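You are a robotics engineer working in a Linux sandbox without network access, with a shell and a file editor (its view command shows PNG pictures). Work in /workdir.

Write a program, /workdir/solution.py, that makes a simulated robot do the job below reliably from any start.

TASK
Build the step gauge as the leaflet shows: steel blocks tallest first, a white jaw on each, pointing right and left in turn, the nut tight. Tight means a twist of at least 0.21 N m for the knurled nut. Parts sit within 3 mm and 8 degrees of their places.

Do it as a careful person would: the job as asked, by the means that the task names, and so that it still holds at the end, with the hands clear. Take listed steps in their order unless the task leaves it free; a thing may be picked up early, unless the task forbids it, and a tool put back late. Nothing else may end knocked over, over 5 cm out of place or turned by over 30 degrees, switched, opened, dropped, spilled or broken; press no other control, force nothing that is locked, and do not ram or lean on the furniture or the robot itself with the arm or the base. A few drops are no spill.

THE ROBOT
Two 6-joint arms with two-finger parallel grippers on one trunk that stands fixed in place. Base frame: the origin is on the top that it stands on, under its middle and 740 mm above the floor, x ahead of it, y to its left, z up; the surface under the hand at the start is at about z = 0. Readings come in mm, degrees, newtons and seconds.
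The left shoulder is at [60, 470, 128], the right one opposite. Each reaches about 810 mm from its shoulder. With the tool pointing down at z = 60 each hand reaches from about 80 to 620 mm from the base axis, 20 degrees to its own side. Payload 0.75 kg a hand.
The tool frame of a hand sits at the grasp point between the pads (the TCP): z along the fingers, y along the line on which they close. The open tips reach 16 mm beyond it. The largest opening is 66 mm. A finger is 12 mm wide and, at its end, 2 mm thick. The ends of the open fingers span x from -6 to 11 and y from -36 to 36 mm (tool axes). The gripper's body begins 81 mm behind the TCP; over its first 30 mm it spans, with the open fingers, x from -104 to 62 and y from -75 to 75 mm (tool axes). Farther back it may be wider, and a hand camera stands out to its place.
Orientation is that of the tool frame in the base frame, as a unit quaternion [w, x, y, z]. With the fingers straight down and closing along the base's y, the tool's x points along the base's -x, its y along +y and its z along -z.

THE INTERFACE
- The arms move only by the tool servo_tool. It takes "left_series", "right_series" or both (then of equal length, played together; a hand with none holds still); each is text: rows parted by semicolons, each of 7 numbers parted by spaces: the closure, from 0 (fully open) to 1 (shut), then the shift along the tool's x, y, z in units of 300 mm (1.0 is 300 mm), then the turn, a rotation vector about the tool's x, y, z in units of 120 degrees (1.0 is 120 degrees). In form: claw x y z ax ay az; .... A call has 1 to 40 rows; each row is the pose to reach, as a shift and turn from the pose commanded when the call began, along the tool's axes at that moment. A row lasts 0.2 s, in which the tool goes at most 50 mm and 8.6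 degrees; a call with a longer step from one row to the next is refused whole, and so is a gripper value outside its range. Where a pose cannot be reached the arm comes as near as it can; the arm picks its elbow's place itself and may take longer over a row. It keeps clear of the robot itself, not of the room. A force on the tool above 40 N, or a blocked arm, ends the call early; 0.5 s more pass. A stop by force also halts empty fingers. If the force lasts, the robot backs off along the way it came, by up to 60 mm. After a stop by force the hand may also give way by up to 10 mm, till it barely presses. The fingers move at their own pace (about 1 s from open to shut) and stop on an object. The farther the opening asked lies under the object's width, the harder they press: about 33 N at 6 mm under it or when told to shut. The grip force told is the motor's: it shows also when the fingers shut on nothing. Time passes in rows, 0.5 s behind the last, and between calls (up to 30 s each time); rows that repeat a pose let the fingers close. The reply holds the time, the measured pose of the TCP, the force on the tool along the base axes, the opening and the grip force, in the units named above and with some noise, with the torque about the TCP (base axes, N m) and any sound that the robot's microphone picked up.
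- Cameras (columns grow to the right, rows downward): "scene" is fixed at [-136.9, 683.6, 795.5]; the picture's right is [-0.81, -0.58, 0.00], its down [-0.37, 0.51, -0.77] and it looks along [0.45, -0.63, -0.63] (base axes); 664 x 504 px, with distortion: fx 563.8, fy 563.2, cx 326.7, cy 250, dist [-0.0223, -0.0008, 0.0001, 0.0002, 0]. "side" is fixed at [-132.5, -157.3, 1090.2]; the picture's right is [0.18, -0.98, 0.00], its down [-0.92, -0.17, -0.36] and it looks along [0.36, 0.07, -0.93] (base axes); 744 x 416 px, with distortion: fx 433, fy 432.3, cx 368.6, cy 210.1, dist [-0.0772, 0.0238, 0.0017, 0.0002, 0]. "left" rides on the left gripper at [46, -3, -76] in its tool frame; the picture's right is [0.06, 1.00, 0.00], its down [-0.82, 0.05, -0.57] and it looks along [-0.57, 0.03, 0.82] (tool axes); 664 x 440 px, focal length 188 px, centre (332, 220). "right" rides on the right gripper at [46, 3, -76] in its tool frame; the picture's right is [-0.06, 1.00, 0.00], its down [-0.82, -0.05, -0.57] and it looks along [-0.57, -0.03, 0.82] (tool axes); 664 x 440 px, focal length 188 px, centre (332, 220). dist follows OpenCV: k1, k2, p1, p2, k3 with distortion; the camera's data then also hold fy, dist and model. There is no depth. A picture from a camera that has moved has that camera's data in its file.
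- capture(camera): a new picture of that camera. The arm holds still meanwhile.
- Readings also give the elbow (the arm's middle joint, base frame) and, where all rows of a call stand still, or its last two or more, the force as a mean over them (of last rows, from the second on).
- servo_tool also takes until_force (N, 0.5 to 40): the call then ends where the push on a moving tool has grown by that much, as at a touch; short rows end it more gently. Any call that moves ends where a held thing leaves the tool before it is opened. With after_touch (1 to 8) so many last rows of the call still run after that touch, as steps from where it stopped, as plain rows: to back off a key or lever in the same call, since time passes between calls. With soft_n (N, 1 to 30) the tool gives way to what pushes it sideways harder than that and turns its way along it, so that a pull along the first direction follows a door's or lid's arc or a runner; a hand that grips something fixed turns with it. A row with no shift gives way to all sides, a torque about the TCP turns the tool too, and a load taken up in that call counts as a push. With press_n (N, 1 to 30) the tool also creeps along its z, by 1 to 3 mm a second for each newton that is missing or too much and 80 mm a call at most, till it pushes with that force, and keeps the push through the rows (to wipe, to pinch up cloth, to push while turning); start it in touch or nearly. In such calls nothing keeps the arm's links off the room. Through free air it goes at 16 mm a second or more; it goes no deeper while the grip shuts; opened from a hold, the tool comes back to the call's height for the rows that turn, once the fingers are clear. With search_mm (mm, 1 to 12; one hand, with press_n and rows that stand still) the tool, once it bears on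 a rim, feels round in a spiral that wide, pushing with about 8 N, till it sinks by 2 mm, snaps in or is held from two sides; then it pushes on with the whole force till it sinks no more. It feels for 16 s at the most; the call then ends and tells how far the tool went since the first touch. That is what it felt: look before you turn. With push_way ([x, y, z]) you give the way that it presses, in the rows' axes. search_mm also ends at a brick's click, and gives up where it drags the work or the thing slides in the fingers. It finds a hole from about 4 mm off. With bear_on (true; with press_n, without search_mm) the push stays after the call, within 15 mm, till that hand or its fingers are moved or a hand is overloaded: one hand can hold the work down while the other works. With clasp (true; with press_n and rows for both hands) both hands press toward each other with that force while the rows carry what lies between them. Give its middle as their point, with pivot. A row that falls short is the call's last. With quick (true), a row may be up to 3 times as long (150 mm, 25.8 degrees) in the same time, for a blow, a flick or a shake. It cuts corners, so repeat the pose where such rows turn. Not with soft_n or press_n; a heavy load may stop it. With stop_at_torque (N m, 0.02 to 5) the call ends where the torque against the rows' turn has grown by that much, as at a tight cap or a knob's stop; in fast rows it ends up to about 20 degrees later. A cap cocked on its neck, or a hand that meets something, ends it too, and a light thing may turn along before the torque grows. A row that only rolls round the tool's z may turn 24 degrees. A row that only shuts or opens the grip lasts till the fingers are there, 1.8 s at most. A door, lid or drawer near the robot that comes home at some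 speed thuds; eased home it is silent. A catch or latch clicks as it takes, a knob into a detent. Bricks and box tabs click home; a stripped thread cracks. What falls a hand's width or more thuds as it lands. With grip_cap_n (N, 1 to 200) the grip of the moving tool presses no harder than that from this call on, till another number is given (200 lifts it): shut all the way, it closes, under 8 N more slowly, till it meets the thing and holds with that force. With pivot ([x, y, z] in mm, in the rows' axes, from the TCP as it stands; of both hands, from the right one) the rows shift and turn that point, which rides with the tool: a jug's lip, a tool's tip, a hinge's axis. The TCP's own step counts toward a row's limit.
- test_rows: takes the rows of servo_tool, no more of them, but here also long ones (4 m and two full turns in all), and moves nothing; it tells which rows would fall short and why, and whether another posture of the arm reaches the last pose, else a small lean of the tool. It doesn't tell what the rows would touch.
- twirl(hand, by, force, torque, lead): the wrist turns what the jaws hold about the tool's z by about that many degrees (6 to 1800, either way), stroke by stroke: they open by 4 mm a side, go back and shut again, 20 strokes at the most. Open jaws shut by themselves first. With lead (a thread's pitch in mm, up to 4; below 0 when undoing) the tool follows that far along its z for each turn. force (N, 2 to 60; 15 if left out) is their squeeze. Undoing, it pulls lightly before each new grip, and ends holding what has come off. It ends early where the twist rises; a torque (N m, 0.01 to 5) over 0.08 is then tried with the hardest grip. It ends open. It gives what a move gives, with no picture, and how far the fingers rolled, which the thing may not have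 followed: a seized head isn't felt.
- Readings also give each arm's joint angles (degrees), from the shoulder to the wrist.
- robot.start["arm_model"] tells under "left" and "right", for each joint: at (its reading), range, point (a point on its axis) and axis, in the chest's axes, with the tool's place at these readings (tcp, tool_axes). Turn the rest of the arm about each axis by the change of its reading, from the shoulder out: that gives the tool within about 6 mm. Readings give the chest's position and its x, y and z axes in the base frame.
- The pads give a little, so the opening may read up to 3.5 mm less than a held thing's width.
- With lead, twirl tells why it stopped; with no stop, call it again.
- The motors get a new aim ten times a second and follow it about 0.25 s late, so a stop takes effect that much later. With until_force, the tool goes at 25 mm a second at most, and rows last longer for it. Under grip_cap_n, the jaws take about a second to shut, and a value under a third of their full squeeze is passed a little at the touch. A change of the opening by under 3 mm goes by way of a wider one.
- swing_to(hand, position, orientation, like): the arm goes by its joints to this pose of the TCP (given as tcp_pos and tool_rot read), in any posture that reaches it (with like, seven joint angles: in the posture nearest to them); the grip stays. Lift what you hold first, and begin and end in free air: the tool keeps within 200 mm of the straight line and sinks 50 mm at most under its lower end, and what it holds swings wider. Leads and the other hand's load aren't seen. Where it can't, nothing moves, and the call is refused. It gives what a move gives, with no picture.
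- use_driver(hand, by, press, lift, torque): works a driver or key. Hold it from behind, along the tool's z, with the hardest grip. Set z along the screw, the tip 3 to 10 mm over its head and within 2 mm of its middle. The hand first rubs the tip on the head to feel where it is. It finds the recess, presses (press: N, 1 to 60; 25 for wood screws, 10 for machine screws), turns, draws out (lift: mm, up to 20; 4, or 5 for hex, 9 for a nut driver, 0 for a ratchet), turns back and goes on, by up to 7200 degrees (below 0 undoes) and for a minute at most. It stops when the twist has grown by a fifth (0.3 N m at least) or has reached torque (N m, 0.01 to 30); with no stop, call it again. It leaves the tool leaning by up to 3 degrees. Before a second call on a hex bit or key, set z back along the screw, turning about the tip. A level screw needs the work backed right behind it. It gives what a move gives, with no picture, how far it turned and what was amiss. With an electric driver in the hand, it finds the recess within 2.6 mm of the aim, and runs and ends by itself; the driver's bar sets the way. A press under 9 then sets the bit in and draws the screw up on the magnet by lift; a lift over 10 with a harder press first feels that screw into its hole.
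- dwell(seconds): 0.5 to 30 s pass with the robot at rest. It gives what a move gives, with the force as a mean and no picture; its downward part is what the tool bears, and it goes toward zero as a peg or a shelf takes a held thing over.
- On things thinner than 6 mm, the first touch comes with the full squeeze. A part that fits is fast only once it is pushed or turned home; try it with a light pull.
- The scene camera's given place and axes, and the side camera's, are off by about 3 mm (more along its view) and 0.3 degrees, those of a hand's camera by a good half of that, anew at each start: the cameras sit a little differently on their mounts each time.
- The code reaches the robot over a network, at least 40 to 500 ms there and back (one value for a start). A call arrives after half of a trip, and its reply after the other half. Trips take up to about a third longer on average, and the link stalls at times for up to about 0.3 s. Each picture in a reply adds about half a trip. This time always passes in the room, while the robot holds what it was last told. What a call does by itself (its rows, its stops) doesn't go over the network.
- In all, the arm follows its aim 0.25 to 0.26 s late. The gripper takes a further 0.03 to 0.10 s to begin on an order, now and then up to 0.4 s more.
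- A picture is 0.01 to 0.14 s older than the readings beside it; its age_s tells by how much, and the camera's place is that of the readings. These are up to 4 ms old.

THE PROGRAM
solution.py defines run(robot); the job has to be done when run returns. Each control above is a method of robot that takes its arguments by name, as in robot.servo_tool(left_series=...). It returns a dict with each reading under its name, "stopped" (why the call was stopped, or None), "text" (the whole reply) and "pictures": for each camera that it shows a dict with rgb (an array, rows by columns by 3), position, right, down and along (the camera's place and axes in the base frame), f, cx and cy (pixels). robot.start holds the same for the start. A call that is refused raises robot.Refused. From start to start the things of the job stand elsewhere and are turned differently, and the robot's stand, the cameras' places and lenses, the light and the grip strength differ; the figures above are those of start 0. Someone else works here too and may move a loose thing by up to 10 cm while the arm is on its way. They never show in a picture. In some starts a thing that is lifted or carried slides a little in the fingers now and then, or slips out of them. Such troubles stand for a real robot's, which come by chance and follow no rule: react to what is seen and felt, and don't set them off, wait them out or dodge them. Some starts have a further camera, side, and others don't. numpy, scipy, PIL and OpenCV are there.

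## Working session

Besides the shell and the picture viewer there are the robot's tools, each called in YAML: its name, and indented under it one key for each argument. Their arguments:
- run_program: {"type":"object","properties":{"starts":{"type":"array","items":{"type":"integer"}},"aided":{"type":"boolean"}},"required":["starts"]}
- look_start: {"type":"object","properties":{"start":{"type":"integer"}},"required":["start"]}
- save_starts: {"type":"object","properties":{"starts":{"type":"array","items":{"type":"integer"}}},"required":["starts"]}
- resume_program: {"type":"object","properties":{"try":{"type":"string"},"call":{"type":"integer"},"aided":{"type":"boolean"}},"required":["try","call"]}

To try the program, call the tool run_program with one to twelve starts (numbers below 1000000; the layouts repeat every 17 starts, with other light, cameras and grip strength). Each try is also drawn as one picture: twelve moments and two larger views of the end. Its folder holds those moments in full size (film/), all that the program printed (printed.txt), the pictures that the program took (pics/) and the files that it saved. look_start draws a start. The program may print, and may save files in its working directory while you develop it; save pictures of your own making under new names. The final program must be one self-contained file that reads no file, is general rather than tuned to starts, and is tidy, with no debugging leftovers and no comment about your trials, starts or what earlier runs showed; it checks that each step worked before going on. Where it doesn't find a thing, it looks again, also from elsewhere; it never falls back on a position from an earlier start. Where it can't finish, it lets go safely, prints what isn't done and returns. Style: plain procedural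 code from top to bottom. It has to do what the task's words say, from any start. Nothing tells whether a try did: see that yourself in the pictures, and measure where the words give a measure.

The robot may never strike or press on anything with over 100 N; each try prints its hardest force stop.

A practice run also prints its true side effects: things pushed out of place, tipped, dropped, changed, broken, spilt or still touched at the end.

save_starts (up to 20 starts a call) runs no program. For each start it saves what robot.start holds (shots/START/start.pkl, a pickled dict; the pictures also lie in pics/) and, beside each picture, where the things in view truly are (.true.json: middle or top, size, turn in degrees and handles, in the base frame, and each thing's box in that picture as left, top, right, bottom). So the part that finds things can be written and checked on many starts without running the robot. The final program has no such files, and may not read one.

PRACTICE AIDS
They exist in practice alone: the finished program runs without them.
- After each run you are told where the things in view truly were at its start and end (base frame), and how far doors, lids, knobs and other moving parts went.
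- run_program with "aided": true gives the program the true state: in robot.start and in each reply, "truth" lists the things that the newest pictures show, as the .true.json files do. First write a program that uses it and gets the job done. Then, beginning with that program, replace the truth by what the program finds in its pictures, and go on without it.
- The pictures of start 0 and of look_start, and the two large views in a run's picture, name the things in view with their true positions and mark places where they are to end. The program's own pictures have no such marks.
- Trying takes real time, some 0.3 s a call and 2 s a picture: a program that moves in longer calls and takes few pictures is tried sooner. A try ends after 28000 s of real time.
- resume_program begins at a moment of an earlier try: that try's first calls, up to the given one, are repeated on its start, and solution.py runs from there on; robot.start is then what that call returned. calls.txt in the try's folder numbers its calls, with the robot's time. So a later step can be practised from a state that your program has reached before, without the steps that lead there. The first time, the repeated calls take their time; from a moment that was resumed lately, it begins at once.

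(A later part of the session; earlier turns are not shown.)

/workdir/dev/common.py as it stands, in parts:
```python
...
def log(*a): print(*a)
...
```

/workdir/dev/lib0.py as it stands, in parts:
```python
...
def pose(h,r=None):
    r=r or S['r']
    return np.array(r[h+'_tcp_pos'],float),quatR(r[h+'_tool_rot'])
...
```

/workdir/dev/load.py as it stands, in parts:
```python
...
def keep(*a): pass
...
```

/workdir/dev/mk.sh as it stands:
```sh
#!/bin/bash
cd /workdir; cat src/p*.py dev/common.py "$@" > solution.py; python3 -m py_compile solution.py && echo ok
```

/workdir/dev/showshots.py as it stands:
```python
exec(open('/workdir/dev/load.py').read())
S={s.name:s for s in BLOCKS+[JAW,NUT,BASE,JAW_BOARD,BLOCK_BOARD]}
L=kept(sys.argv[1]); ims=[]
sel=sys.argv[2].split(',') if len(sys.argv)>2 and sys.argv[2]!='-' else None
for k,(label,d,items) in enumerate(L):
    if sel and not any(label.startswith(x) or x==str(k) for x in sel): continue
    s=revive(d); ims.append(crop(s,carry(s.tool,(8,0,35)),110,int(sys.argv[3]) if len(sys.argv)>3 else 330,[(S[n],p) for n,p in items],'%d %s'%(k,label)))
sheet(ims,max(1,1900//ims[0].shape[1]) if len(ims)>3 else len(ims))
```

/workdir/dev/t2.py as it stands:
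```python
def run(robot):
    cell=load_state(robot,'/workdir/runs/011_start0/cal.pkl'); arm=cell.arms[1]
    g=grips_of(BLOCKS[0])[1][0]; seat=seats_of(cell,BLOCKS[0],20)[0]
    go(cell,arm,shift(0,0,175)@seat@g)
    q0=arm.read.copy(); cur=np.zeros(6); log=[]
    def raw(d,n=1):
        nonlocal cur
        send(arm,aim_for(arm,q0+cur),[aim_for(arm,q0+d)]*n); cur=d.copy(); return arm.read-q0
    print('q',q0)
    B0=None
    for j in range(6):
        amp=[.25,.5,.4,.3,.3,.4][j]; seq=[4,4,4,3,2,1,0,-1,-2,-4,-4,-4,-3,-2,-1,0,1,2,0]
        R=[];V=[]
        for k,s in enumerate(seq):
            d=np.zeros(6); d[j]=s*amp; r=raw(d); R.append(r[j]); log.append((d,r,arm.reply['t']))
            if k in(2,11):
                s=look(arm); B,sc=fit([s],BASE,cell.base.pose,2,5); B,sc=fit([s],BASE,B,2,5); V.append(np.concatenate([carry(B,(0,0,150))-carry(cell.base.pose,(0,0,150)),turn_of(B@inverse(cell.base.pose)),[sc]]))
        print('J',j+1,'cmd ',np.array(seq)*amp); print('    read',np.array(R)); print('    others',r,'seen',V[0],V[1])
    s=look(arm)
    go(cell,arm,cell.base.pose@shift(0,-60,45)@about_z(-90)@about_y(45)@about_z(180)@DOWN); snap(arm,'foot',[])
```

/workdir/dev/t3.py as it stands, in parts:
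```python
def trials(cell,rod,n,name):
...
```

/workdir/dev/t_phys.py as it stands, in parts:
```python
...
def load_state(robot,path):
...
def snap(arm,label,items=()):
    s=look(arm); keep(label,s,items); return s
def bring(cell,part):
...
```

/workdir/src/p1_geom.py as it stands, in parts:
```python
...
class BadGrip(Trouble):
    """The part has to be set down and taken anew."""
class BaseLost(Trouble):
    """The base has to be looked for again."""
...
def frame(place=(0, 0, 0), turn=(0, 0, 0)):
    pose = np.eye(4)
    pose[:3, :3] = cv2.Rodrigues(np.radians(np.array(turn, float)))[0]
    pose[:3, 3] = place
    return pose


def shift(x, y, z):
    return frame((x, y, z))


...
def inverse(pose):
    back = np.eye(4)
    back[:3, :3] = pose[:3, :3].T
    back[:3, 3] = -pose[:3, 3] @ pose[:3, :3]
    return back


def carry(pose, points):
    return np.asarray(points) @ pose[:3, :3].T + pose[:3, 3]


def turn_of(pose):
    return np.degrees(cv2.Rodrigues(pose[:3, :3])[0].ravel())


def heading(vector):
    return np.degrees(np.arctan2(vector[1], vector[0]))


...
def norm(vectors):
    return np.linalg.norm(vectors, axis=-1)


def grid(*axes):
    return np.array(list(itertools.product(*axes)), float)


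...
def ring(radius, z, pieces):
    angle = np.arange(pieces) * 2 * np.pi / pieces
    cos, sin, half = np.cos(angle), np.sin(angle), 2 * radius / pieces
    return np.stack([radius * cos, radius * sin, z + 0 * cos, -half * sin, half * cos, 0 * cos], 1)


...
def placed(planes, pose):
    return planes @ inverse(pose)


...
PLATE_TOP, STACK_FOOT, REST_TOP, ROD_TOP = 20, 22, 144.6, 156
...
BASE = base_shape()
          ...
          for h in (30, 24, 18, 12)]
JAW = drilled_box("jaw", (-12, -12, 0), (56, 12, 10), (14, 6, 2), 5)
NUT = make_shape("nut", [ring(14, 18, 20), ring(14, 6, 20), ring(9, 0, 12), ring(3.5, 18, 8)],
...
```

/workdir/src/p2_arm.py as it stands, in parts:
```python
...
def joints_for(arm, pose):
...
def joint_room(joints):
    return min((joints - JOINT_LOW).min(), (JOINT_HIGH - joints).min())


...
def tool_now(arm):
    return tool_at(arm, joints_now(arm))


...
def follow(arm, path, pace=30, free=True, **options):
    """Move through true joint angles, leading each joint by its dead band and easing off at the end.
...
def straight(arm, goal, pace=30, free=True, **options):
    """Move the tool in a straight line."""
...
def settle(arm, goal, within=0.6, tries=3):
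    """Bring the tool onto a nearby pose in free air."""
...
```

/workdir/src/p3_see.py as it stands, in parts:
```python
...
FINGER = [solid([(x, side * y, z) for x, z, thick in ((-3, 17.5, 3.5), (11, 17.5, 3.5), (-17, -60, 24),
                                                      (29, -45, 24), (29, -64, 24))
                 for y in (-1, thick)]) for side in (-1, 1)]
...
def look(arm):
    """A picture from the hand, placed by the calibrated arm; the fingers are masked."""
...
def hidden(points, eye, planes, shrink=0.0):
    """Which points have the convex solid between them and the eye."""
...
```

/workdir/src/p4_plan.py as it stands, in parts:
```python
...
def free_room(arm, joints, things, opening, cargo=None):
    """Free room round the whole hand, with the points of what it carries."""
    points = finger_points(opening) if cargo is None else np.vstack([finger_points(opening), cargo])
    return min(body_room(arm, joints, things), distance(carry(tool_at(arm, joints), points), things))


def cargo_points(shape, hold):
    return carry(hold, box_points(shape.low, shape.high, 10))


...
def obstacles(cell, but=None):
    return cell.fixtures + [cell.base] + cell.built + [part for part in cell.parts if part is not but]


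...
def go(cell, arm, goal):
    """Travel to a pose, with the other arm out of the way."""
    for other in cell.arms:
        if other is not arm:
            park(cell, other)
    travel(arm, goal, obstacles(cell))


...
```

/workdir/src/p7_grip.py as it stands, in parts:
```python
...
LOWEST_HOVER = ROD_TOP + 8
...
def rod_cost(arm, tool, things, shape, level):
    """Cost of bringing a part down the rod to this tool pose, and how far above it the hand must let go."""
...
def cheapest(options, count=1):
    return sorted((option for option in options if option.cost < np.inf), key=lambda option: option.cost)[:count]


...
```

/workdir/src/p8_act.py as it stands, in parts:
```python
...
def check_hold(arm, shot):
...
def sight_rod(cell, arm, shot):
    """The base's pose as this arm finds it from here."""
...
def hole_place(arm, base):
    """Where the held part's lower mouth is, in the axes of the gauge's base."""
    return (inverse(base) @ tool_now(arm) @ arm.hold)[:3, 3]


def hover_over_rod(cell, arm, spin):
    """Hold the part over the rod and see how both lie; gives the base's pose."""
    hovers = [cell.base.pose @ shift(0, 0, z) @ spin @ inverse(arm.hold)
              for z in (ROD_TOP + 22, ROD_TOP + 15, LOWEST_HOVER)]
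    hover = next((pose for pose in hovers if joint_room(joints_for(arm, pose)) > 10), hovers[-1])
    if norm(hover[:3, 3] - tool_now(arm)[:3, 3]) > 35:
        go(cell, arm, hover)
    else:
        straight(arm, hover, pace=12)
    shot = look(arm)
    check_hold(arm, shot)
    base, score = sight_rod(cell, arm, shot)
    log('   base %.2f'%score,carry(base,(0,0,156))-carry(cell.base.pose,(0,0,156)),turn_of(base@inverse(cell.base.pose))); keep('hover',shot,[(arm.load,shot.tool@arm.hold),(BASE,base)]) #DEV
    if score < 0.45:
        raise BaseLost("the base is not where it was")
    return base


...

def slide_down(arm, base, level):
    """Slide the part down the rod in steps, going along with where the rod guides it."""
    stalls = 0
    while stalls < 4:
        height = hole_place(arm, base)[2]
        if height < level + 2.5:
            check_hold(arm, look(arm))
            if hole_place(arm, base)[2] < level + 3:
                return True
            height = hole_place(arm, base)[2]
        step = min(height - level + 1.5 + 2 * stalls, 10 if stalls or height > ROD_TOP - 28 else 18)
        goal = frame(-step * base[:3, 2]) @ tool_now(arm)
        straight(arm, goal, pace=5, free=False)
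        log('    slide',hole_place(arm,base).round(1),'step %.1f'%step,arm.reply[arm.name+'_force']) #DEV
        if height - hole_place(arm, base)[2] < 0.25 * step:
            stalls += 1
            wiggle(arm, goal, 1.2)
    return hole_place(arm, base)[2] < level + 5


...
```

resume_program:
  try: "011_start0"
  call: 32
  aided: true

```text
start 0: the program crashed; ended at 249 s after 76 calls; force stops 0; side effects: sg jaw0 is still touched; picture: runs/014_start0/film.png
truly, at the start (base frame, mm): step gauge base middle [249.0, -37.0, 78.0], turned -7.0 degrees; thirty millimetre block middle [367.0, 75.0, 27.0], turned 154.0 degrees; ceramic jaw middle [173.0, -325.0, 5.0], turned -32.0 degrees; twenty-four millimetre block middle [158.0, 200.0, 12.0], turned -124.0 degrees; ceramic jaw middle [215.0, -188.0, 21.0], turned 85.0 degrees; eighteen millimetre block middle [368.0, 168.0, 21.0], turned 152.0 degrees; ceramic jaw middle [379.0, -325.0, 5.0], turned -138.0 degrees; twelve millimetre block middle [125.0, 5.0, 6.0], turned -142.0 degrees; ceramic jaw middle [357.0, -179.0, 17.0], turned -26.0 degrees; knurled nut middle [246.0, -401.0, 9.0], turned -143.0 degrees; jaw board middle [256.0, -177.0, 8.0], turned -84.0 degrees; block board middle [353.0, 146.0, 6.0], turned -83.0 degrees
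truly, at the end (base frame, mm): step gauge base middle [249.0, -37.0, 78.0], turned -7.0 degrees; thirty millimetre block middle [249.0, -37.0, 37.0], turned 173.0 degrees; ceramic jaw middle [269.0, -35.0, 175.0], turned -7.0 degrees; twenty-four millimetre block middle [158.0, 200.0, 12.0], turned -124.0 degrees; ceramic jaw middle [215.0, -188.0, 21.0], turned 85.0 degrees; eighteen millimetre block middle [368.0, 168.0, 21.0], turned 152.0 degrees; ceramic jaw middle [379.0, -325.0, 5.0], turned -138.0 degrees; twelve millimetre block middle [125.0, 5.0, 6.0], turned -142.0 degrees; ceramic jaw middle [357.0, -179.0, 17.0], turned -26.0 degrees; knurled nut middle [246.0, -401.0, 9.0], turned -143.0 degrees; jaw board middle [256.0, -177.0, 8.0], turned -84.0 degrees; block board middle [353.0, 146.0, 6.0], turned -83.0 degrees; step gauge leaflet middle [564.0, -121.0, 133.0], turned -91.0 degrees
  slide [  0.1  -0.3 137. ] step 10.0 [0.2, 1.6, -1.9]
    slide [  0.3  -0.3 129.5] step 10.0 [0.4, 1.0, -2.8]
    slide [  0.2  -0.2 121.3] step 10.0 [0.9, 1.1, -0.8]
    slide [  0.6  -0.6 104.7] step 18.0 [0.0, 1.3, -4.2]
    slide [ 0.6  0.1 89.2] step 18.0 [1.1, 1.2, 0.1]
    slide [ 0.7  0.  73.3] step 18.0 [0.5, 0.1, -1.1]
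    slide [ 0.7 -0.1 57.4] step 18.0 [-0.6, -1.1, -0.8]
    slide [ 0.7 -0.4 41.7] step 18.0 [-1.3, -1.1, -1.9]
    slide [ 0.7  0.  27.3] step 18.0 [-0.2, -2.1, -1.6]
    slide [ 0.6  0.  26.2] step 6.8 [-1.3, -2.2, -0.8]
   hold 0.74 [-0.  0. -0.] tip 0.2 w 23.6
   down True drop 0 [-0.1 -0.2 23.7] 22
  truth [('step gau', [249.0, -37.0, 78.0], -7.0, 0), ('thirty m', [249.0, -37.0, 37.0], 173.0, 0)]
STATE s0 t 168.6
jaw right lean 20 flip 1 cost 22 open 42 drop 0 2.9s
  picked True 23.4 [-5.36 -0.56  1.09] [ 0.1   0.12 -0.01]
   hold 0.86 [ 0.6 -0.2  0.1] tip -0.6 w 23.4
   base 0.69 [-2.72 -2.97 -1.71] [ 0.9  -0.26  0.19]
   aim [0 0] above [  1.3  -0.2 158.4] down [  2.   -0.4 155.9] wig [  2.2  -0.2 155.4] [6.9, 7.8, 5.9]
   hold 0.84 [-1.2 -0.1 -2.4] tip -5.5 w 23.4
   base 0.73 [-3.3  -2.64 -1.72] [ 0.86 -0.53 -0.06]
   aim [0 0] above [ -1.3  -1.7 160.3] down [  0.9  -0.6 153. ] wig [  0.9  -0.6 153. ] [-1.1, -3.1, 2.0]
   hold 0.84 [-3.1  0.1 -9.7] tip -19.6 w 23.4
   deeper [  0.3   0.2 161.3] [0.5, 0.0, 10.8]
   hold 0.88 [ 0.1  0.  -0.6] tip -0.7 w 23.4
   base 0.53 [-1.16  8.03  0.  ] [ 0.07 -0.07  0.34]
   aim [2 0] above [  1.6  -0.3 160.3] down [  2.5   1.  154.3] wig [  2.7   1.1 154.1] [-2.4, -6.1, -2.1]
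   hold 0.81 [-0.2 -0.  -4.7] tip -8.5 w 23.4
   deeper [  1.5   2.3 159.2] [0.0, -1.5, 7.5]
   hold 0.82 [-0.   0.  -0.1] tip -0.9 w 23.4
   base 0.09 [ 3.67  8.72 -0.24] [0.11 0.13 0.31]
Traceback (most recent call last):
  File "solution.py", line 1212, in run
    rod=bring(cell,part); put_on_rod(cell,rod.arm,rod.spin)
                          ~~~~~~~~~~^^^^^^^^^^^^^^^^^^^^^^^
  File "solution.py", line 1129, in put_on_rod
    base = find_tip(cell, arm, spin)
  File "solution.py", line 1081, in find_tip
    base = hover_over_rod(cell, arm, spin)
  File "solution.py", line 1067, in hover_over_rod
    raise BaseLost("the base is not where it was")
<run_path>.BaseLost: the base is not where it was
```

```bash
cd /workdir; grep -n -B1 -A1 "168.6" runs/014_start0/calls.txt | cut -c1-100; python3 - <<'E'
s=open('src/p8_act.py').read()
a=s.index('def hover_over_rod'); b=s.index('def slide_down')
s=s[:a]+'''def lookout(cell, arm, spin):
    """A pose beside the rod's tip from which the camera sees it past the held part."""
    marks = carry(cell.base.pose, np.vstack([grid((-2, 2), (-2, 2), (ROD_TOP - 10, ROD_TOP)),
                                             grid((-11, 11), (15, 22.5), [REST_TOP])]))
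    screens = [placed(finger, shift(0, side * arm.width / 2, 0)) for finger, side in zip(FINGER, (-1, 1))]
    screens += [placed(planes, arm.hold) for planes in arm.load.solids]
    options, steps = [], range(-48, 49, 12)
    for x, y, z in grid(steps, steps, (0, 14, 30, 50)):
        tool = cell.base.pose @ shift(x, y, LOWEST_HOVER + z) @ spin @ inverse(arm.hold)
        covered = np.any([hidden(carry(inverse(tool), marks), arm.camera[:3, 3], planes, -2) for planes in screens], 0)
        options.append(Record(tool=tool, cost=150 * covered.mean() + norm((x, y, z)) + 10 * (z == 0)))
    things, cargo = obstacles(cell), cargo_points(arm.load, arm.hold)
    for option in cheapest(options, None):
        joints = joints_for(arm, option.tool)
        if joint_room(joints) > 3 and free_room(arm, joints, things, arm.width, cargo) > 6:
            return option.tool
    raise BadGrip(f"the {arm.load.name} cannot be held over the rod")


def view_rod(cell, arm, spin):
    """See how the held part and the rod lie; gives the base's pose."""
    go(cell, arm, lookout(cell, arm, spin))
    shot = look(arm)
    check_hold(arm, shot)
    base, score = sight_rod(cell, arm, shot)
    log('   base %.2f'%score,carry(base,(0,0,156))-carry(cell.base.pose,(0,0,156)),turn_of(base@inverse(cell.base.pose)),'from',hole_place(arm,base).round()); keep('hover',shot,[(arm.load,shot.tool@arm.hold),(BASE,base)]) #DEV
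    if score < 0.45:
        raise BaseLost("the base is not where it was")
    return base


def wiggle(arm, tool, radius):
    """Press lightly toward a pose while circling round it."""
    circle = [shift(*point[:2], 0) @ tool for point in ring(radius, 0, 6)]
    follow(arm, [joints_for(arm, pose) for pose in circle + circle[:1] + [tool]], pace=1.6, free=False)


def press_on(arm, base, tool):
    """From the pose in which the part just meets the tip, press on little by little; True if the rod goes in."""
    hold = arm.hold
    for depth in (3.5, 7, 10.5, 14):
        goal = frame(-depth * base[:3, 2]) @ tool
        straight(arm, goal, pace=2.5, free=depth < 4)
        b=hole_place(arm,base) #DEV
        if depth > 4 and hole_place(arm, base)[2] > ROD_TOP - 3:
            wiggle(arm, goal, 1.8)
        check_hold(arm, look(arm))
        place = hole_place(arm, base)
        log('   depth',depth,b.round(1),place.round(1),arm.reply[arm.name+'_force']) #DEV
        if place[2] < ROD_TOP - 5:
            return norm(place[:2]) < 5
        if place[2] > ROD_TOP - 2.5 and (depth > 4 or norm(turn_of(arm.hold @ inverse(hold))) > 2.5):
            return False
    return False


def hold_over_tip(cell, arm, spin, aim):
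    """Bring the part's hole just over the rod; gives the base's pose and the tool's pose at the touch."""
    base = view_rod(cell, arm, spin)
    touch = base @ shift(*aim, ROD_TOP) @ spin @ inverse(arm.hold)
    if rod_cost(arm, touch, obstacles(cell), arm.load, ROD_TOP)[1] is None:
        raise BadGrip(f"the {arm.load.name} has shifted too far in the fingers")
    straight(arm, shift(0, 0, 9) @ touch, pace=12)
    straight(arm, shift(0, 0, 3) @ touch, pace=6)
    settle(arm, shift(0, 0, 3) @ touch, within=0.8, tries=3)
    log('   aim',np.array(aim),'above',hole_place(arm,base).round(1)) #DEV
    return base, touch


def find_tip(cell, arm, spin):
    """Feel for the rod's tip with the part's hole, round the place that the camera gives; gives the base's pose."""
    for aim in [(0, 0), (0, 0), *ring(2, 0, 4)[:, :2], (0, 0), *ring(3.5, 0, 6)[:, :2]]:
        base, touch = hold_over_tip(cell, arm, spin, aim)
        if press_on(arm, base, touch):
            return base
        straight(arm, shift(0, 0, ROD_TOP + 12 - hole_place(arm, base)[2]) @ tool_now(arm), pace=6, free=False)
    raise BadGrip(f"the {arm.load.name} does not go onto the rod")


'''+s[b:]
open('src/p8_act.py','w').write(s)
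open('dev/t2.py','w').write('''def trials(cell,rod,n):
    arm=rod.arm; h0=arm.hold
    for k in range(n):
        base,touch=hold_over_tip(cell,arm,rod.spin,(0,0)); ok=press_on(arm,base,touch); print('TRIAL',k,ok,hole_place(arm,base).round(1))
        snap(arm,'in',[(arm.load,tool_now(arm)@arm.hold),(BASE,base)])
        straight(arm, shift(0, 0, ROD_TOP + 12 - hole_place(arm, base)[2]) @ tool_now(arm), pace=6, free=False)
        if norm(turn_of(arm.hold@inverse(h0)))>20: break
def run(robot):
    global grips_of
    cell=load_state(robot,'/workdir/runs/014_start0/s0.pkl'); old=grips_of
    grips_of=lambda shape:[(g,c) for g,c in old(shape) if int(g[0,0]>0)==FLIP]
    part=min([p for p in cell.parts if p.shape is JAW],key=lambda p:p.tilt)
    rod=bring(cell,part); trials(cell,rod,8)
FLIP=1
''')
E
dev/mk.sh dev/t_phys.py dev/t2.py
```

```text
67-67 164.5 s servo_tool
68:68 168.6 s servo_tool
69-69 168.9 s capture
ok
```

resume_program:
  try: "014_start0"
  call: 70
  aided: true

```text
start 0: the program ran to its end; ended at 275 s after 62 calls; force stops 0; side effects: sg jaw0 is still touched; picture: runs/015_start0/film.png
truly, at the start (base frame, mm): step gauge base middle [249.0, -37.0, 78.0], turned -7.0 degrees; thirty millimetre block middle [367.0, 75.0, 27.0], turned 154.0 degrees; ceramic jaw middle [173.0, -325.0, 5.0], turned -32.0 degrees; twenty-four millimetre block middle [158.0, 200.0, 12.0], turned -124.0 degrees; ceramic jaw middle [215.0, -188.0, 21.0], turned 85.0 degrees; eighteen millimetre block middle [368.0, 168.0, 21.0], turned 152.0 degrees; ceramic jaw middle [379.0, -325.0, 5.0], turned -138.0 degrees; twelve millimetre block middle [125.0, 5.0, 6.0], turned -142.0 degrees; ceramic jaw middle [357.0, -179.0, 17.0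], turned -26.0 degrees; knurled nut middle [246.0, -401.0, 9.0], turned -143.0 degrees; jaw board middle [256.0, -177.0, 8.0], turned -84.0 degrees; block board middle [353.0, 146.0, 6.0], turned -83.0 degrees
truly, at the end (base frame, mm): step gauge base middle [249.0, -37.0, 78.0], turned -7.0 degrees; thirty millimetre block middle [249.0, -37.0, 37.0], turned 173.0 degrees; ceramic jaw middle [269.0, -37.0, 161.0], turned -7.0 degrees; twenty-four millimetre block middle [158.0, 200.0, 12.0], turned -124.0 degrees; ceramic jaw middle [215.0, -188.0, 21.0], turned 85.0 degrees; eighteen millimetre block middle [368.0, 168.0, 21.0], turned 152.0 degrees; ceramic jaw middle [379.0, -325.0, 5.0], turned -138.0 degrees; twelve millimetre block middle [125.0, 5.0, 6.0], turned -142.0 degrees; ceramic jaw middle [357.0, -179.0, 17.0], turned -26.0 degrees; knurled nut middle [246.0, -401.0, 9.0], turned -143.0 degrees; jaw board middle [256.0, -177.0, 8.0], turned -84.0 degrees; block board middle [353.0, 146.0, 6.0], turned -83.0 degrees; step gauge leaflet middle [564.0, -121.0, 133.0], turned -91.0 degrees
jaw right lean 20 flip 1 cost 22 open 42 drop 0 1.2s
  picked True 23.5 [-5.17 -0.62  1.3 ] [ 0.13  0.22 -0.  ]
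   hold 0.77 [ 0.3 -0.1 -0.1] tip 0.1 w 23.5
   base 0.82 [-1.63 -1.01  0.81] [0.61 0.62 0.23] from [-22. -33. 176.]
   aim [0 0] above [ -0.3  -0.1 158.7]
   hold 0.81 [-0.   0.   0.1] tip 0.1 w 23.5
   depth 3.5 [  0.6   0.2 157.1] [  0.4   0.6 157.1] [3.6, 4.4, 9.3]
   hold 0.73 [-1.5  0.1 -3.5] tip -6.7 w 23.5
   depth 7 [  2.7  -0.5 152.6] [  2.3  -0.4 156.3] [-2.0, -3.0, -1.9]
TRIAL 0 False [  2.3  -0.4 156.3]
   hold 0.81 [-0.2  0.   0.5] tip -0.6 w 23.5
   base 0.76 [-1.45 -1.03  0.65] [ 0.26 -0.34  0.93] from [-23. -34. 179.]
   aim [0 0] above [  0.4   0.2 157. ]
   hold 0.74 [ 0.2 -0.  -0.5] tip 0.3 w 23.5
   depth 3.5 [  1.4  -2.  153.2] [  1.3  -1.7 153.8] [-0.4, 0.4, -2.6]
   hold 0.81 [-0.2 -0.   0.5] tip -0.7 w 23.5
   depth 7 [  1.4  -1.6 149.8] [  0.8  -1.1 149.4] [0.7, 0.0, -1.4]
TRIAL 1 True [  0.8  -1.1 149.4]
   hold 0.76 [ 0.1 -0.  -0.2] tip 0.3 w 23.5
   base 0.75 [-1.6  -1.22  0.56] [ 0.24 -0.34  0.81] from [-24. -33. 176.]
   aim [0 0] above [  0.   -0.1 159.6]
   hold 0.72 [ 0.2  0.  -0.4] tip 0.4 w 23.5
   depth 3.5 [  0.1   0.7 157.5] [  0.2   0.8 158. ] [-0.1, -1.3, 5.6]
   hold 0.77 [-1.   0.  -2.4] tip -5.2 w 23.5
   depth 7 [  1.8  -0.  154.5] [  1.6  -0.4 149.7] [2.1, 1.5, -0.2]
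TRIAL 2 True [  1.6  -0.4 149.7]
   hold 0.79 [-0.1  0.   0.2] tip -0.6 w 23.5
   base 0.75 [-2.07 -0.2  -1.04] [-0.17 -0.01  0.72] from [-23. -36. 193.]
   aim [0 0] above [  0.3   0.5 159.6]
   hold 0.80 [-1.3 -0.1 -6.1] tip -12.7 w 23.5
   depth 3.5 [  1.    0.5 154.4] [  0.1   0.9 160.7] [0.5, -1.6, 0.9]
TRIAL 3 False [  0.1   0.9 160.7]
```

```bash
cd /workdir; cat runs/015*/printed.txt | cut -c1-120; sed -i 's/^FLIP=1/FLIP=0/' dev/t2.py; dev/mk.sh dev/t_phys.py dev/t2.py
```

```text
jaw right lean 20 flip 1 cost 22 open 42 drop 0 1.2s
  picked True 23.5 [-5.17 -0.62  1.3 ] [ 0.13  0.22 -0.  ]
   hold 0.77 [ 0.3 -0.1 -0.1] tip 0.1 w 23.5
   base 0.82 [-1.63 -1.01  0.81] [0.61 0.62 0.23] from [-22. -33. 176.]
   aim [0 0] above [ -0.3  -0.1 158.7]
   hold 0.81 [-0.   0.   0.1] tip 0.1 w 23.5
   depth 3.5 [  0.6   0.2 157.1] [  0.4   0.6 157.1] [3.6, 4.4, 9.3]
   hold 0.73 [-1.5  0.1 -3.5] tip -6.7 w 23.5
   depth 7 [  2.7  -0.5 152.6] [  2.3  -0.4 156.3] [-2.0, -3.0, -1.9]
TRIAL 0 False [  2.3  -0.4 156.3]
   hold 0.81 [-0.2  0.   0.5] tip -0.6 w 23.5
   base 0.76 [-1.45 -1.03  0.65] [ 0.26 -0.34  0.93] from [-23. -34. 179.]
   aim [0 0] above [  0.4   0.2 157. ]
   hold 0.74 [ 0.2 -0.  -0.5] tip 0.3 w 23.5
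   depth 3.5 [  1.4  -2.  153.2] [  1.3  -1.7 153.8] [-0.4, 0.4, -2.6]
   hold 0.81 [-0.2 -0.   0.5] tip -0.7 w 23.5
   depth 7 [  1.4  -1.6 149.8] [  0.8  -1.1 149.4] [0.7, 0.0, -1.4]
TRIAL 1 True [  0.8  -1.1 149.4]
   hold 0.76 [ 0.1 -0.  -0.2] tip 0.3 w 23.5
   base 0.75 [-1.6  -1.22  0.56] [ 0.24 -0.34  0.81] from [-24. -33. 176.]
   aim [0 0] above [  0.   -0.1 159.6]
   hold 0.72 [ 0.2  0.  -0.4] tip 0.4 w 23.5
   depth 3.5 [  0.1   0.7 157.5] [  0.2   0.8 158. ] [-0.1, -1.3, 5.6]
   hold 0.77 [-1.   0.  -2.4] tip -5.2 w 23.5
   depth 7 [  1.8  -0.  154.5] [  1.6  -0.4 149.7] [2.1, 1.5, -0.2]
TRIAL 2 True [  1.6  -0.4 149.7]
   hold 0.79 [-0.1  0.   0.2] tip -0.6 w 23.5
   base 0.75 [-2.07 -0.2  -1.04] [-0.17 -0.01  0.72] from [-23. -36. 193.]
   aim [0 0] above [  0.3   0.5 159.6]
   hold 0.80 [-1.3 -0.1 -6.1] tip -12.7 w 23.5
   depth 3.5 [  1.    0.5 154.4] [  0.1   0.9 160.7] [0.5, -1.6, 0.9]
TRIAL 3 False [  0.1   0.9 160.7]
ok
```

```bash
cd /workdir; python3 dev/showshots.py 015 - 420
```

```text
(no output)
```

View /workdir/dev/v.png

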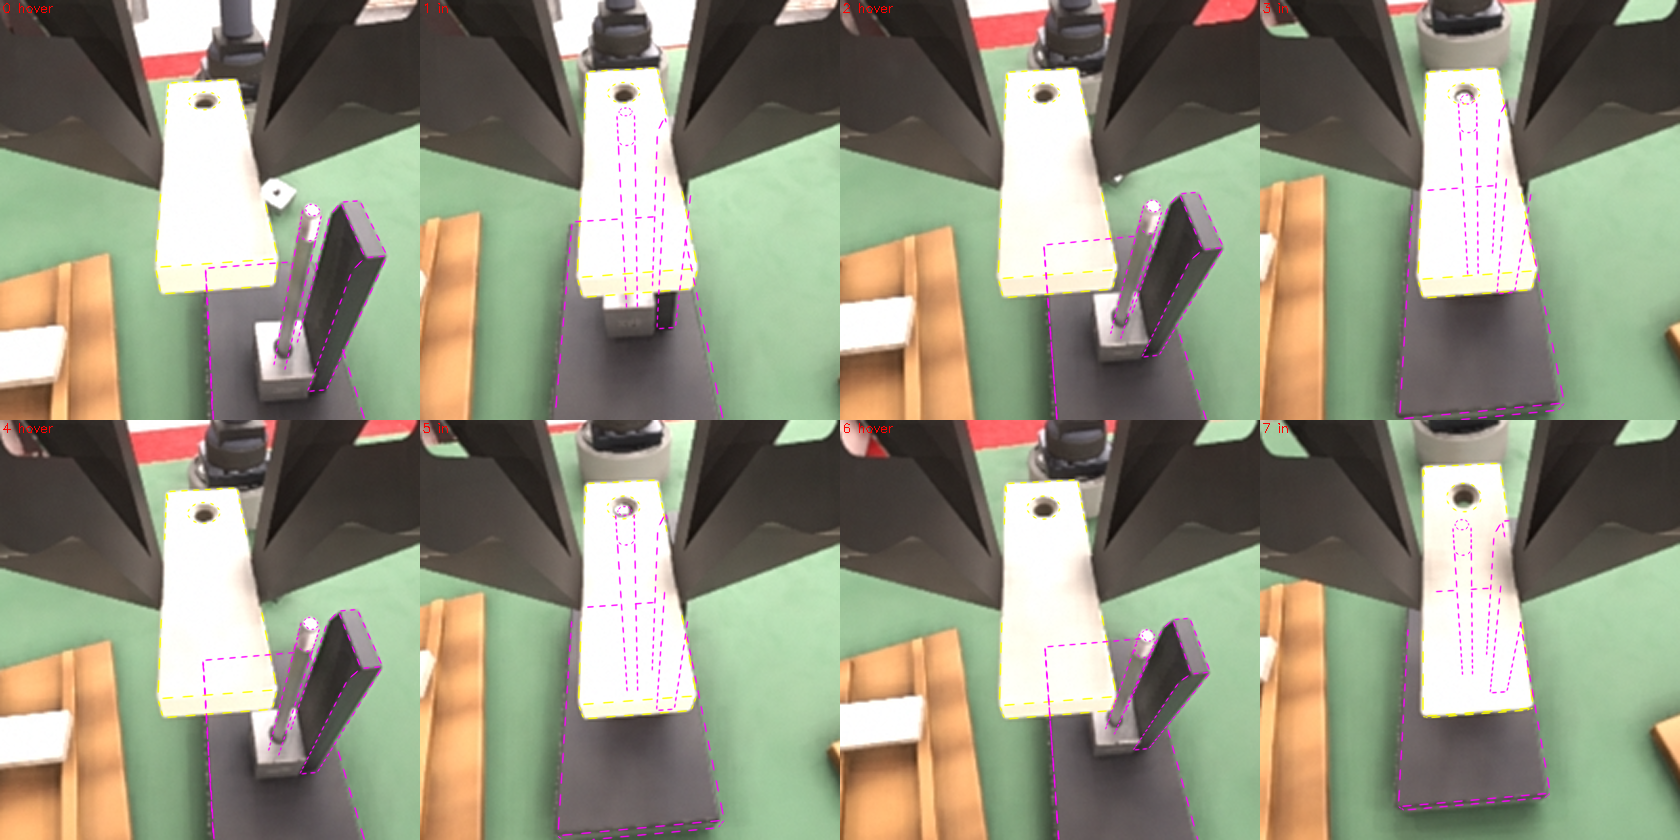

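resume_program:
  try: "014_start0"
  call: 70
  aided: true

```text
start 0: the program ran to its end; ended at 384 s after 128 calls; force stops 0; side effects: sg jaw0 is still touched; picture: runs/016_start0/film.png
truly, at the start (base frame, mm): step gauge base middle [249.0, -37.0, 78.0], turned -7.0 degrees; thirty millimetre block middle [367.0, 75.0, 27.0], turned 154.0 degrees; ceramic jaw middle [173.0, -325.0, 5.0], turned -32.0 degrees; twenty-four millimetre block middle [158.0, 200.0, 12.0], turned -124.0 degrees; ceramic jaw middle [215.0, -188.0, 21.0], turned 85.0 degrees; eighteen millimetre block middle [368.0, 168.0, 21.0], turned 152.0 degrees; ceramic jaw middle [379.0, -325.0, 5.0], turned -138.0 degrees; twelve millimetre block middle [125.0, 5.0, 6.0], turned -142.0 degrees; ceramic jaw middle [357.0, -179.0, 17.0], turned -26.0 degrees; knurled nut middle [246.0, -401.0, 9.0], turned -143.0 degrees; jaw board middle [256.0, -177.0, 8.0], turned -84.0 degrees; block board middle [353.0, 146.0, 6.0], turned -83.0 degrees
truly, at the end (base frame, mm): step gauge base middle [249.0, -37.0, 78.0], turned -7.0 degrees; thirty millimetre block middle [249.0, -37.0, 37.0], turned 173.0 degrees; ceramic jaw middle [270.0, -37.0, 171.0], turned -6.0 degrees; twenty-four millimetre block middle [158.0, 200.0, 12.0], turned -124.0 degrees; ceramic jaw middle [215.0, -188.0, 21.0], turned 85.0 degrees; eighteen millimetre block middle [368.0, 168.0, 21.0], turned 152.0 degrees; ceramic jaw middle [379.0, -325.0, 5.0], turned -138.0 degrees; twelve millimetre block middle [125.0, 5.0, 6.0], turned -142.0 degrees; ceramic jaw middle [357.0, -179.0, 17.0], turned -26.0 degrees; knurled nut middle [246.0, -401.0, 9.0], turned -143.0 degrees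; jaw board middle [256.0, -177.0, 8.0], turned -84.0 degrees; block board middle [353.0, 146.0, 6.0], turned -83.0 degrees; step gauge leaflet middle [564.0, -121.0, 133.0], turned -91.0 degrees
[ -0.1   1.2 160.5]
   hold 0.77 [-0.  -0.   0.1] tip -0.2 w 23.3
   depth 3.5 [ -0.    0.3 156.2] [ -0.4   0.9 156.5] [0.7, 0.3, 4.0]
   hold 0.79 [ 0.8  0.  -0.9] tip 2.4 w 23.3
   depth 7 [  0.6  -0.  154.6] [  0.1   0.2 147.7] [2.7, 4.5, 2.1]
TRIAL 2 True [  0.1   0.2 147.7]
   hold 0.76 [ 0.   0.  -0.1] tip 0.1 w 23.3
   base 0.70 [-0.9  -1.45  0.95] [ 0.54 -0.45 -0.13] from [ 12. -22. 180.]
   aim [0 0] above [  0.6   0.4 158.5]
   hold 0.74 [ 0.2 -0.  -0.4] tip 0.6 w 23.3
   depth 3.5 [  0.4   0.4 156.7] [  0.5   0.7 157.4] [0.8, 0.3, 1.0]
   hold 0.76 [-0.  0. -0.] tip 0.4 w 23.3
   depth 7 [  1.   -0.6 156.6] [  0.8  -0.3 148.9] [2.2, 2.0, -0.1]
TRIAL 3 True [  0.8  -0.3 148.9]
   hold 0.80 [-0.3  0.   0.8] tip -1.5 w 23.3
   base 0.67 [-0.85 -1.41  1.3 ] [ 0.8  -0.15 -0.05] from [ 14. -21. 174.]
   aim [0 0] above [ -0.7  -1.  159.9]
   hold 0.78 [ 0.1 -0.  -0.2] tip 0.5 w 23.3
   depth 3.5 [  1.1  -0.  155.8] [  0.7   0.4 156.2] [2.6, 2.6, 2.9]
   hold 0.76 [ 0.2  0.  -0.4] tip 0.8 w 23.3
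   depth 7 [  1.   -0.3 155.8] [  0.6  -0.2 151.1] [-1.4, -2.6, -2.3]
   hold 0.79 [-0.   0.   0.1] tip 0.0 w 23.3
   depth 10.5 [  0.8  -0.7 147.9] [  0.8   0.  148.1] [-1.7, -3.8, -3.2]
TRIAL 4 True [  0.8   0.  148.1]
   hold 0.76 [-0.1  0.   0.2] tip -0.4 w 23.3
   base 0.73 [-0.76 -1.49  1.81] [ 0.63 -0.11 -0.33] from [ 12. -22. 178.]
   aim [0 0] above [ -0.4   0.1 159.6]
   hold 0.78 [-0. -0.  0.] tip 0.1 w 23.3
   depth 3.5 [  0.6  -1.3 155.3] [  0.1  -0.9 155.6] [-2.7, -3.8, -3.1]
   hold 0.77 [ 0.1 -0.  -0.3] tip 0.4 w 23.3
   depth 7 [  0.9  -0.6 155.1] [  0.4  -0.3 149.7] [1.9, 3.7, -0.9]
TRIAL 5 True [  0.4  -0.3 149.7]
   hold 0.80 [-0.2  0.   0.5] tip -1.0 w 23.3
   base 0.72 [-0.93 -1.44  1.33] [ 0.5  -0.12  0.17] from [ 12. -21. 175.]
   aim [0 0] above [ -0.1  -1.4 159.8]
   hold 0.77 [ 0.1 -0.  -0.3] tip 0.4 w 23.3
   depth 3.5 [  0.4   0.3 156.3] [  0.1   0.6 156.7] [-1.9, -2.9, 0.4]
   hold 0.78 [ 0.1  0.  -0.2] tip 0.5 w 23.3
   depth 7 [  0.6   0.1 156.4] [  1.   -0.1 148.3] [3.8, 4.5, 3.5]
TRIAL 6 True [  1.   -0.1 148.3]
   hold 0.76 [-0.   0.   0.1] tip -0.4 w 23.3
   base 0.65 [-1.04 -0.83  0.19] [ 0.64 -0.9   0.9 ] from [ 13. -21. 179.]
   aim [0 0] above [ -0.6   0.2 158.5]
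   hold 0.81 [-0.1 -0.   0.3] tip -0.4 w 23.3
   depth 3.5 [ -0.3   0.1 158.4] [ -0.8   0.6 158.2] [1.3, 1.8, 5.7]
   hold 0.82 [ 0.4 -0.  -0.3] tip 0.8 w 23.3
   depth 7 [ -0.    0.1 157. ] [  0.6  -0.6 156.3] [-4.3, -6.9, 2.6]
TRIAL 7 False [  0.6  -0.6 156.3]
```

```bash
cd /workdir; head -22 runs/016*/printed.txt | cut -c1-120; python3 - <<'E'
s=open('src/p8_act.py').read()
s=s.replace('''    for depth in (3.5, 7, 10.5, 14):
        goal = frame(-depth * base[:3, 2]) @ tool
        straight(arm, goal, pace=2.5, free=depth < 4)
        b=hole_place(arm,base) #DEV
        if depth > 4 and hole_place(arm, base)[2] > ROD_TOP - 3:
''','''    for depth in (2, 5, 8, 12):
        goal = frame(-depth * base[:3, 2]) @ tool
        straight(arm, goal, pace=2.5, free=depth < 4)
        b=hole_place(arm,base) #DEV
        if hole_place(arm, base)[2] > ROD_TOP - 3:
''')
s=s.replace("(depth > 4 or norm(turn_of(arm.hold @ inverse(hold))) > 2.5)","(depth > 7 or norm(turn_of(arm.hold @ inverse(hold))) > 3)")
open('src/p8_act.py','w').write(s)
s=open('src/p1_geom.py').read()
s=s.replace('(14, 6, 2), 5)','(14, 6, 2), 4.4)')
open('src/p1_geom.py','w').write(s)
s=open('dev/t2.py').read()
s=s.replace("if int(g[0,0]>0)==FLIP]","if int(g[0,0]>0)==FLIP and abs(heading((-g[2,2],-g[0,2]))-LEAN)<2]").replace("FLIP=0","FLIP=1;LEAN=42")
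open('dev/t2.py','w').write(s)
E
dev/mk.sh dev/t_phys.py dev/t2.py
```

```text
jaw right lean 30 flip 0 cost 29 open 42 drop 0 1.2s
  picked True 23.3 [-5.23  0.08  1.4 ] [-0.03  0.03 -0.36]
   hold 0.74 [-0.1 -0.2 -0.7] tip 2.3 w 23.3
   base 0.76 [-1.11 -1.45  0.48] [ 0.67 -0.49  0.01] from [ 14. -22. 176.]
   aim [0 0] above [  0.3  -0.4 157.2]
   hold 0.72 [ 0.2 -0.  -0.4] tip 1.0 w 23.3
   depth 3.5 [  0.3  -0.4 157.2] [  0.    0.3 157.7] [-2.8, -4.6, -3.1]
   hold 0.80 [-0.4  0.   0.8] tip -1.6 w 23.3
   depth 7 [  0.4  -0.4 157.4] [  0.7  -0.5 152.6] [1.8, 0.3, 0.4]
   hold 0.82 [0.  0.  0.1] tip -0.4 w 23.3
   depth 10.5 [  1.2  -0.9 147.3] [  0.7  -0.2 147.4] [-2.7, -5.8, -3.8]
TRIAL 0 True [  0.7  -0.2 147.4]
   hold 0.76 [ 0.1 -0.  -0.2] tip 0.8 w 23.3
   base 0.75 [-1.17 -1.04  1.02] [ 0.78 -0.2  -0.15] from [ 12. -22. 179.]
   aim [0 0] above [  0.2   0.5 159.6]
   hold 0.75 [ 0.1 -0.  -0.2] tip 0.6 w 23.3
   depth 3.5 [  0.2   0.3 157.3] [ -0.1   0.5 157.5] [0.3, -1.4, 4.7]
   hold 0.77 [ 0.3  0.  -0.3] tip 0.6 w 23.3
   depth 7 [  0.7  -0.2 156.6] [  1.2  -0.3 153.9] [0.5, -2.6, 1.5]
TRIAL 1 False [  1.2  -0.3 153.9]
   hold 0.77 [ 0.   0.  -0.1] tip 0.2 w 23.3
   base 0.72 [-0.95 -1.86  1.41] [ 0.85 -0.29 -0.32] from [ 13. -22. 175.]
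ok
```

resume_program:
  try: "014_start0"
  call: 70

```text
start 0: the program ran to its end; ended at 373 s after 122 calls; force stops 0; side effects: sg jaw0 is still touched; picture: runs/017_start0/film.png
truly, at the start (base frame, mm): step gauge base middle [249.0, -37.0, 78.0], turned -7.0 degrees; thirty millimetre block middle [367.0, 75.0, 27.0], turned 154.0 degrees; ceramic jaw middle [173.0, -325.0, 5.0], turned -32.0 degrees; twenty-four millimetre block middle [158.0, 200.0, 12.0], turned -124.0 degrees; ceramic jaw middle [215.0, -188.0, 21.0], turned 85.0 degrees; eighteen millimetre block middle [368.0, 168.0, 21.0], turned 152.0 degrees; ceramic jaw middle [379.0, -325.0, 5.0], turned -138.0 degrees; twelve millimetre block middle [125.0, 5.0, 6.0], turned -142.0 degrees; ceramic jaw middle [357.0, -179.0, 17.0], turned -26.0 degrees; knurled nut middle [246.0, -401.0, 9.0], turned -143.0 degrees; jaw board middle [256.0, -177.0, 8.0], turned -84.0 degrees; block board middle [353.0, 146.0, 6.0], turned -83.0 degrees
truly, at the end (base frame, mm): step gauge base middle [249.0, -37.0, 78.0], turned -7.0 degrees; thirty millimetre block middle [249.0, -37.0, 37.0], turned 173.0 degrees; ceramic jaw middle [272.0, -38.0, 169.0], turned -7.0 degrees; twenty-four millimetre block middle [158.0, 200.0, 12.0], turned -124.0 degrees; ceramic jaw middle [215.0, -188.0, 21.0], turned 85.0 degrees; eighteen millimetre block middle [368.0, 168.0, 21.0], turned 152.0 degrees; ceramic jaw middle [379.0, -325.0, 5.0], turned -138.0 degrees; twelve millimetre block middle [125.0, 5.0, 6.0], turned -142.0 degrees; ceramic jaw middle [357.0, -179.0, 17.0], turned -26.0 degrees; knurled nut middle [246.0, -401.0, 9.0], turned -143.0 degrees; jaw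 board middle [256.0, -177.0, 8.0], turned -84.0 degrees; block board middle [353.0, 146.0, 6.0], turned -83.0 degrees; step gauge leaflet middle [564.0, -121.0, 133.0], turned -91.0 degrees
.2
   depth 2 [  0.5  -0.7 155.7] [  0.8  -0.1 154.3] [6.3, 6.7, 0.9]
   hold 0.82 [-0.1  0.1 -0.1] tip -0.1 w 23.2
   depth 5 [ -0.1  -0.4 150.1] [  0.2  -0.2 150.1] [2.5, 3.6, -0.9]
TRIAL 2 True [  0.2  -0.2 150.1]
   hold 0.79 [-0.  -0.2  0.1] tip -0.0 w 23.2
   base 0.75 [-0.13 -1.56  1.82] [0.55 0.18 0.29] from [-25.   4. 191.]
   aim [0 0] above [ -0.9   1.2 157.7]
   hold 0.86 [ 0.1  0.1 -0. ] tip 0.1 w 23.2
   depth 2 [ -0.1   0.2 153.4] [  0.4   0.4 154.3] [5.7, 6.1, 0.5]
   hold 0.89 [0.  0.  0.1] tip 0.0 w 23.2
   depth 5 [ -0.2  -0.  151.2] [ -0.4   0.1 150.8] [3.9, 4.5, 1.1]
TRIAL 3 True [ -0.4   0.1 150.8]
   hold 0.85 [-0.1 -0.1  0. ] tip -0.1 w 23.2
   base 0.75 [ 0.05 -1.73  1.86] [0.69 0.2  0.41] from [-25.   3. 189.]
   aim [0 0] above [ -0.1   0.4 158.9]
   hold 0.89 [ 0.  0. -0.] tip 0.0 w 23.2
   depth 2 [ -0.2   0.1 154.5] [  0.   -0.2 152.4] [0.0, 1.4, -2.4]
   hold 0.89 [0. 0. 0.] tip 0.0 w 23.2
   depth 5 [  0.3  -0.3 152.4] [  0.2   0.2 152.3] [3.6, 4.0, 0.9]
   hold 0.82 [-0.   0.1 -0.1] tip -0.1 w 23.2
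   depth 8 [  0.1   0.1 149.2] [  0.    0.1 149.4] [2.6, 4.8, -0.2]
TRIAL 4 True [  0.    0.1 149.4]
   hold 0.81 [-0.  -0.2  0. ] tip 0.0 w 23.2
   base 0.75 [-0.04 -1.2   1.79] [0.62 0.2  0.39] from [-24.   2. 192.]
   aim [0 0] above [  0.3   0.5 158.8]
   hold 0.73 [ 0.   0.1 -0. ] tip -0.0 w 23.2
   depth 2 [  0.2   0.1 155.1] [ -0.2  -0.1 156.4] [-1.4, -2.2, -3.5]
   hold 0.89 [0.1 0.  0. ] tip 0.2 w 23.2
   depth 5 [  0.5  -0.1 154.6] [  0.1  -0.4 152.3] [-2.4, -3.3, -3.0]
   hold 0.88 [-0. -0. -0.] tip -0.1 w 23.2
   depth 8 [ -0.   -0.7 149.5] [  0.2  -0.3 149.6] [-0.9, -0.9, -1.3]
TRIAL 5 True [  0.2  -0.3 149.6]
   hold 0.80 [-0.  -0.1 -0.1] tip -0.1 w 23.2
   base 0.76 [-0.42 -1.48  1.54] [0.59 0.19 0.25] from [-24.   3. 191.]
   aim [0 0] above [  0.1  -0.1 159. ]
   hold 0.89 [0.  0.1 0.1] tip 0.1 w 23.2
   depth 2 [  0.1   0.4 154.9] [  0.5   0.3 152.8] [4.8, 4.8, 2.7]
   hold 0.87 [-0. -0. -0.] tip -0.0 w 23.2
   depth 5 [  0.2  -0.1 148.5] [  0.3   0.2 148.4] [4.3, 4.7, -1.6]
TRIAL 6 True [  0.3   0.2 148.4]
   hold 0.83 [-0.   0.  -0.1] tip -0.0 w 23.2
   base 0.76 [-0.1  -1.37  1.86] [0.61 0.21 0.39] from [-24.   2. 192.]
   aim [0 0] above [  0.3   0.5 160. ]
   hold 0.86 [-0.  -0.   0.1] tip -0.0 w 23.2
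   depth 2 [ -0.2  -0.  153. ] [  0.1   0.4 152.9] [4.1, 4.8, 1.4]
   hold 0.86 [ 0.  0. -0.] tip 0.0 w 23.2
   depth 5 [ -0.2  -0.2 150.7] [  0.3   0.4 150.4] [3.9, 2.7, 0.3]
TRIAL 7 True [  0.3   0.4 150.4]
```

```bash
cd /workdir; cat > dev/brief.sh <<'E'
#!/bin/bash
grep -v "^   hold\|slide" /workdir/runs/$1*/printed.txt | sed 's/  */ /g; s/\[ /[/g' | cut -c1-${2:-75}
E
chmod +x dev/brief.sh; dev/brief.sh 017 | head -24;  grep -o "tip [-0-9.]*" runs/017*/printed.txt | cut -c5- | tr '\n' ' '
```

```text
jaw right lean 42 flip 1 cost 39 open 42 drop 0 0.0s
 picked True 23.2 [-4.78 -0.3 0.91] [0.15 -0.08 -0.01]
 base 0.77 [0.01 -1.58 2.23] [0.54 0.09 0.16] from [-25. 1. 194.]
 aim [0 0] above [-0.5 -0.3 158.8]
 depth 2 [0.2 0.7 155. ] [-0.6 0.4 153.7] [8.1, 8.2, 3.6]
 depth 5 [-0.3 -0.1 153.7] [-0.8 -0.3 152.9] [2.6, 3.1, 0.1]
 depth 8 [-0.5 -0.1 150.3] [-0.3 0. 150. ] [-1.4, -2.0, -3.0]
TRIAL 0 True [-0.3 0. 150. ]
 base 0.76 [-0.1 -1.61 2.16] [0.49 0.04 0.12] from [-24. 2. 191.]
 aim [0 0] above [0.2 0.1 159.7]
 depth 2 [-0.1 -0.2 153.6] [0.3 -0.6 152.8] [-2.3, -3.0, -1.8]
 depth 5 [0.3 -0.6 150.9] [0.5 -0.1 150.7] [2.5, 2.8, -1.2]
TRIAL 1 True [0.5 -0.1 150.7]
 base 0.75 [-0.13 -1.5 1.94] [0.61 0.19 0.31] from [-23. 2. 190.]
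 aim [0 0] above [-0.3 -0.6 157.2]
 depth 2 [0.5 -0.7 155.7] [0.8 -0.1 154.3] [6.3, 6.7, 0.9]
 depth 5 [-0.1 -0.4 150.1] [0.2 -0.2 150.1] [2.5, 3.6, -0.9]
TRIAL 2 True [0.2 -0.2 150.1]
 base 0.75 [-0.13 -1.56 1.82] [0.55 0.18 0.29] from [-25. 4. 191.]
 aim [0 0] above [-0.9 1.2 157.7]
 depth 2 [-0.1 0.2 153.4] [0.4 0.4 154.3] [5.7, 6.1, 0.5]
 depth 5 [-0.2 -0. 151.2] [-0.4 0.1 150.8] [3.9, 4.5, 1.1]
TRIAL 3 True [-0.4 0.1 150.8]
 base 0.75 [0.05 -1.73 1.86] [0.69 0.2 0.41] from [-25. 3. 189.]
-0.5 0.0 -0.2 0.1 0.0 -0.1 0.1 -0.1 0.1 -0.1 -0.0 0.1 0.0 -0.1 0.0 0.0 -0.1 0.0 -0.0 0.2 -0.1 -0.1 0.1 -0.0 -0.0 -0.0 0.0 
```

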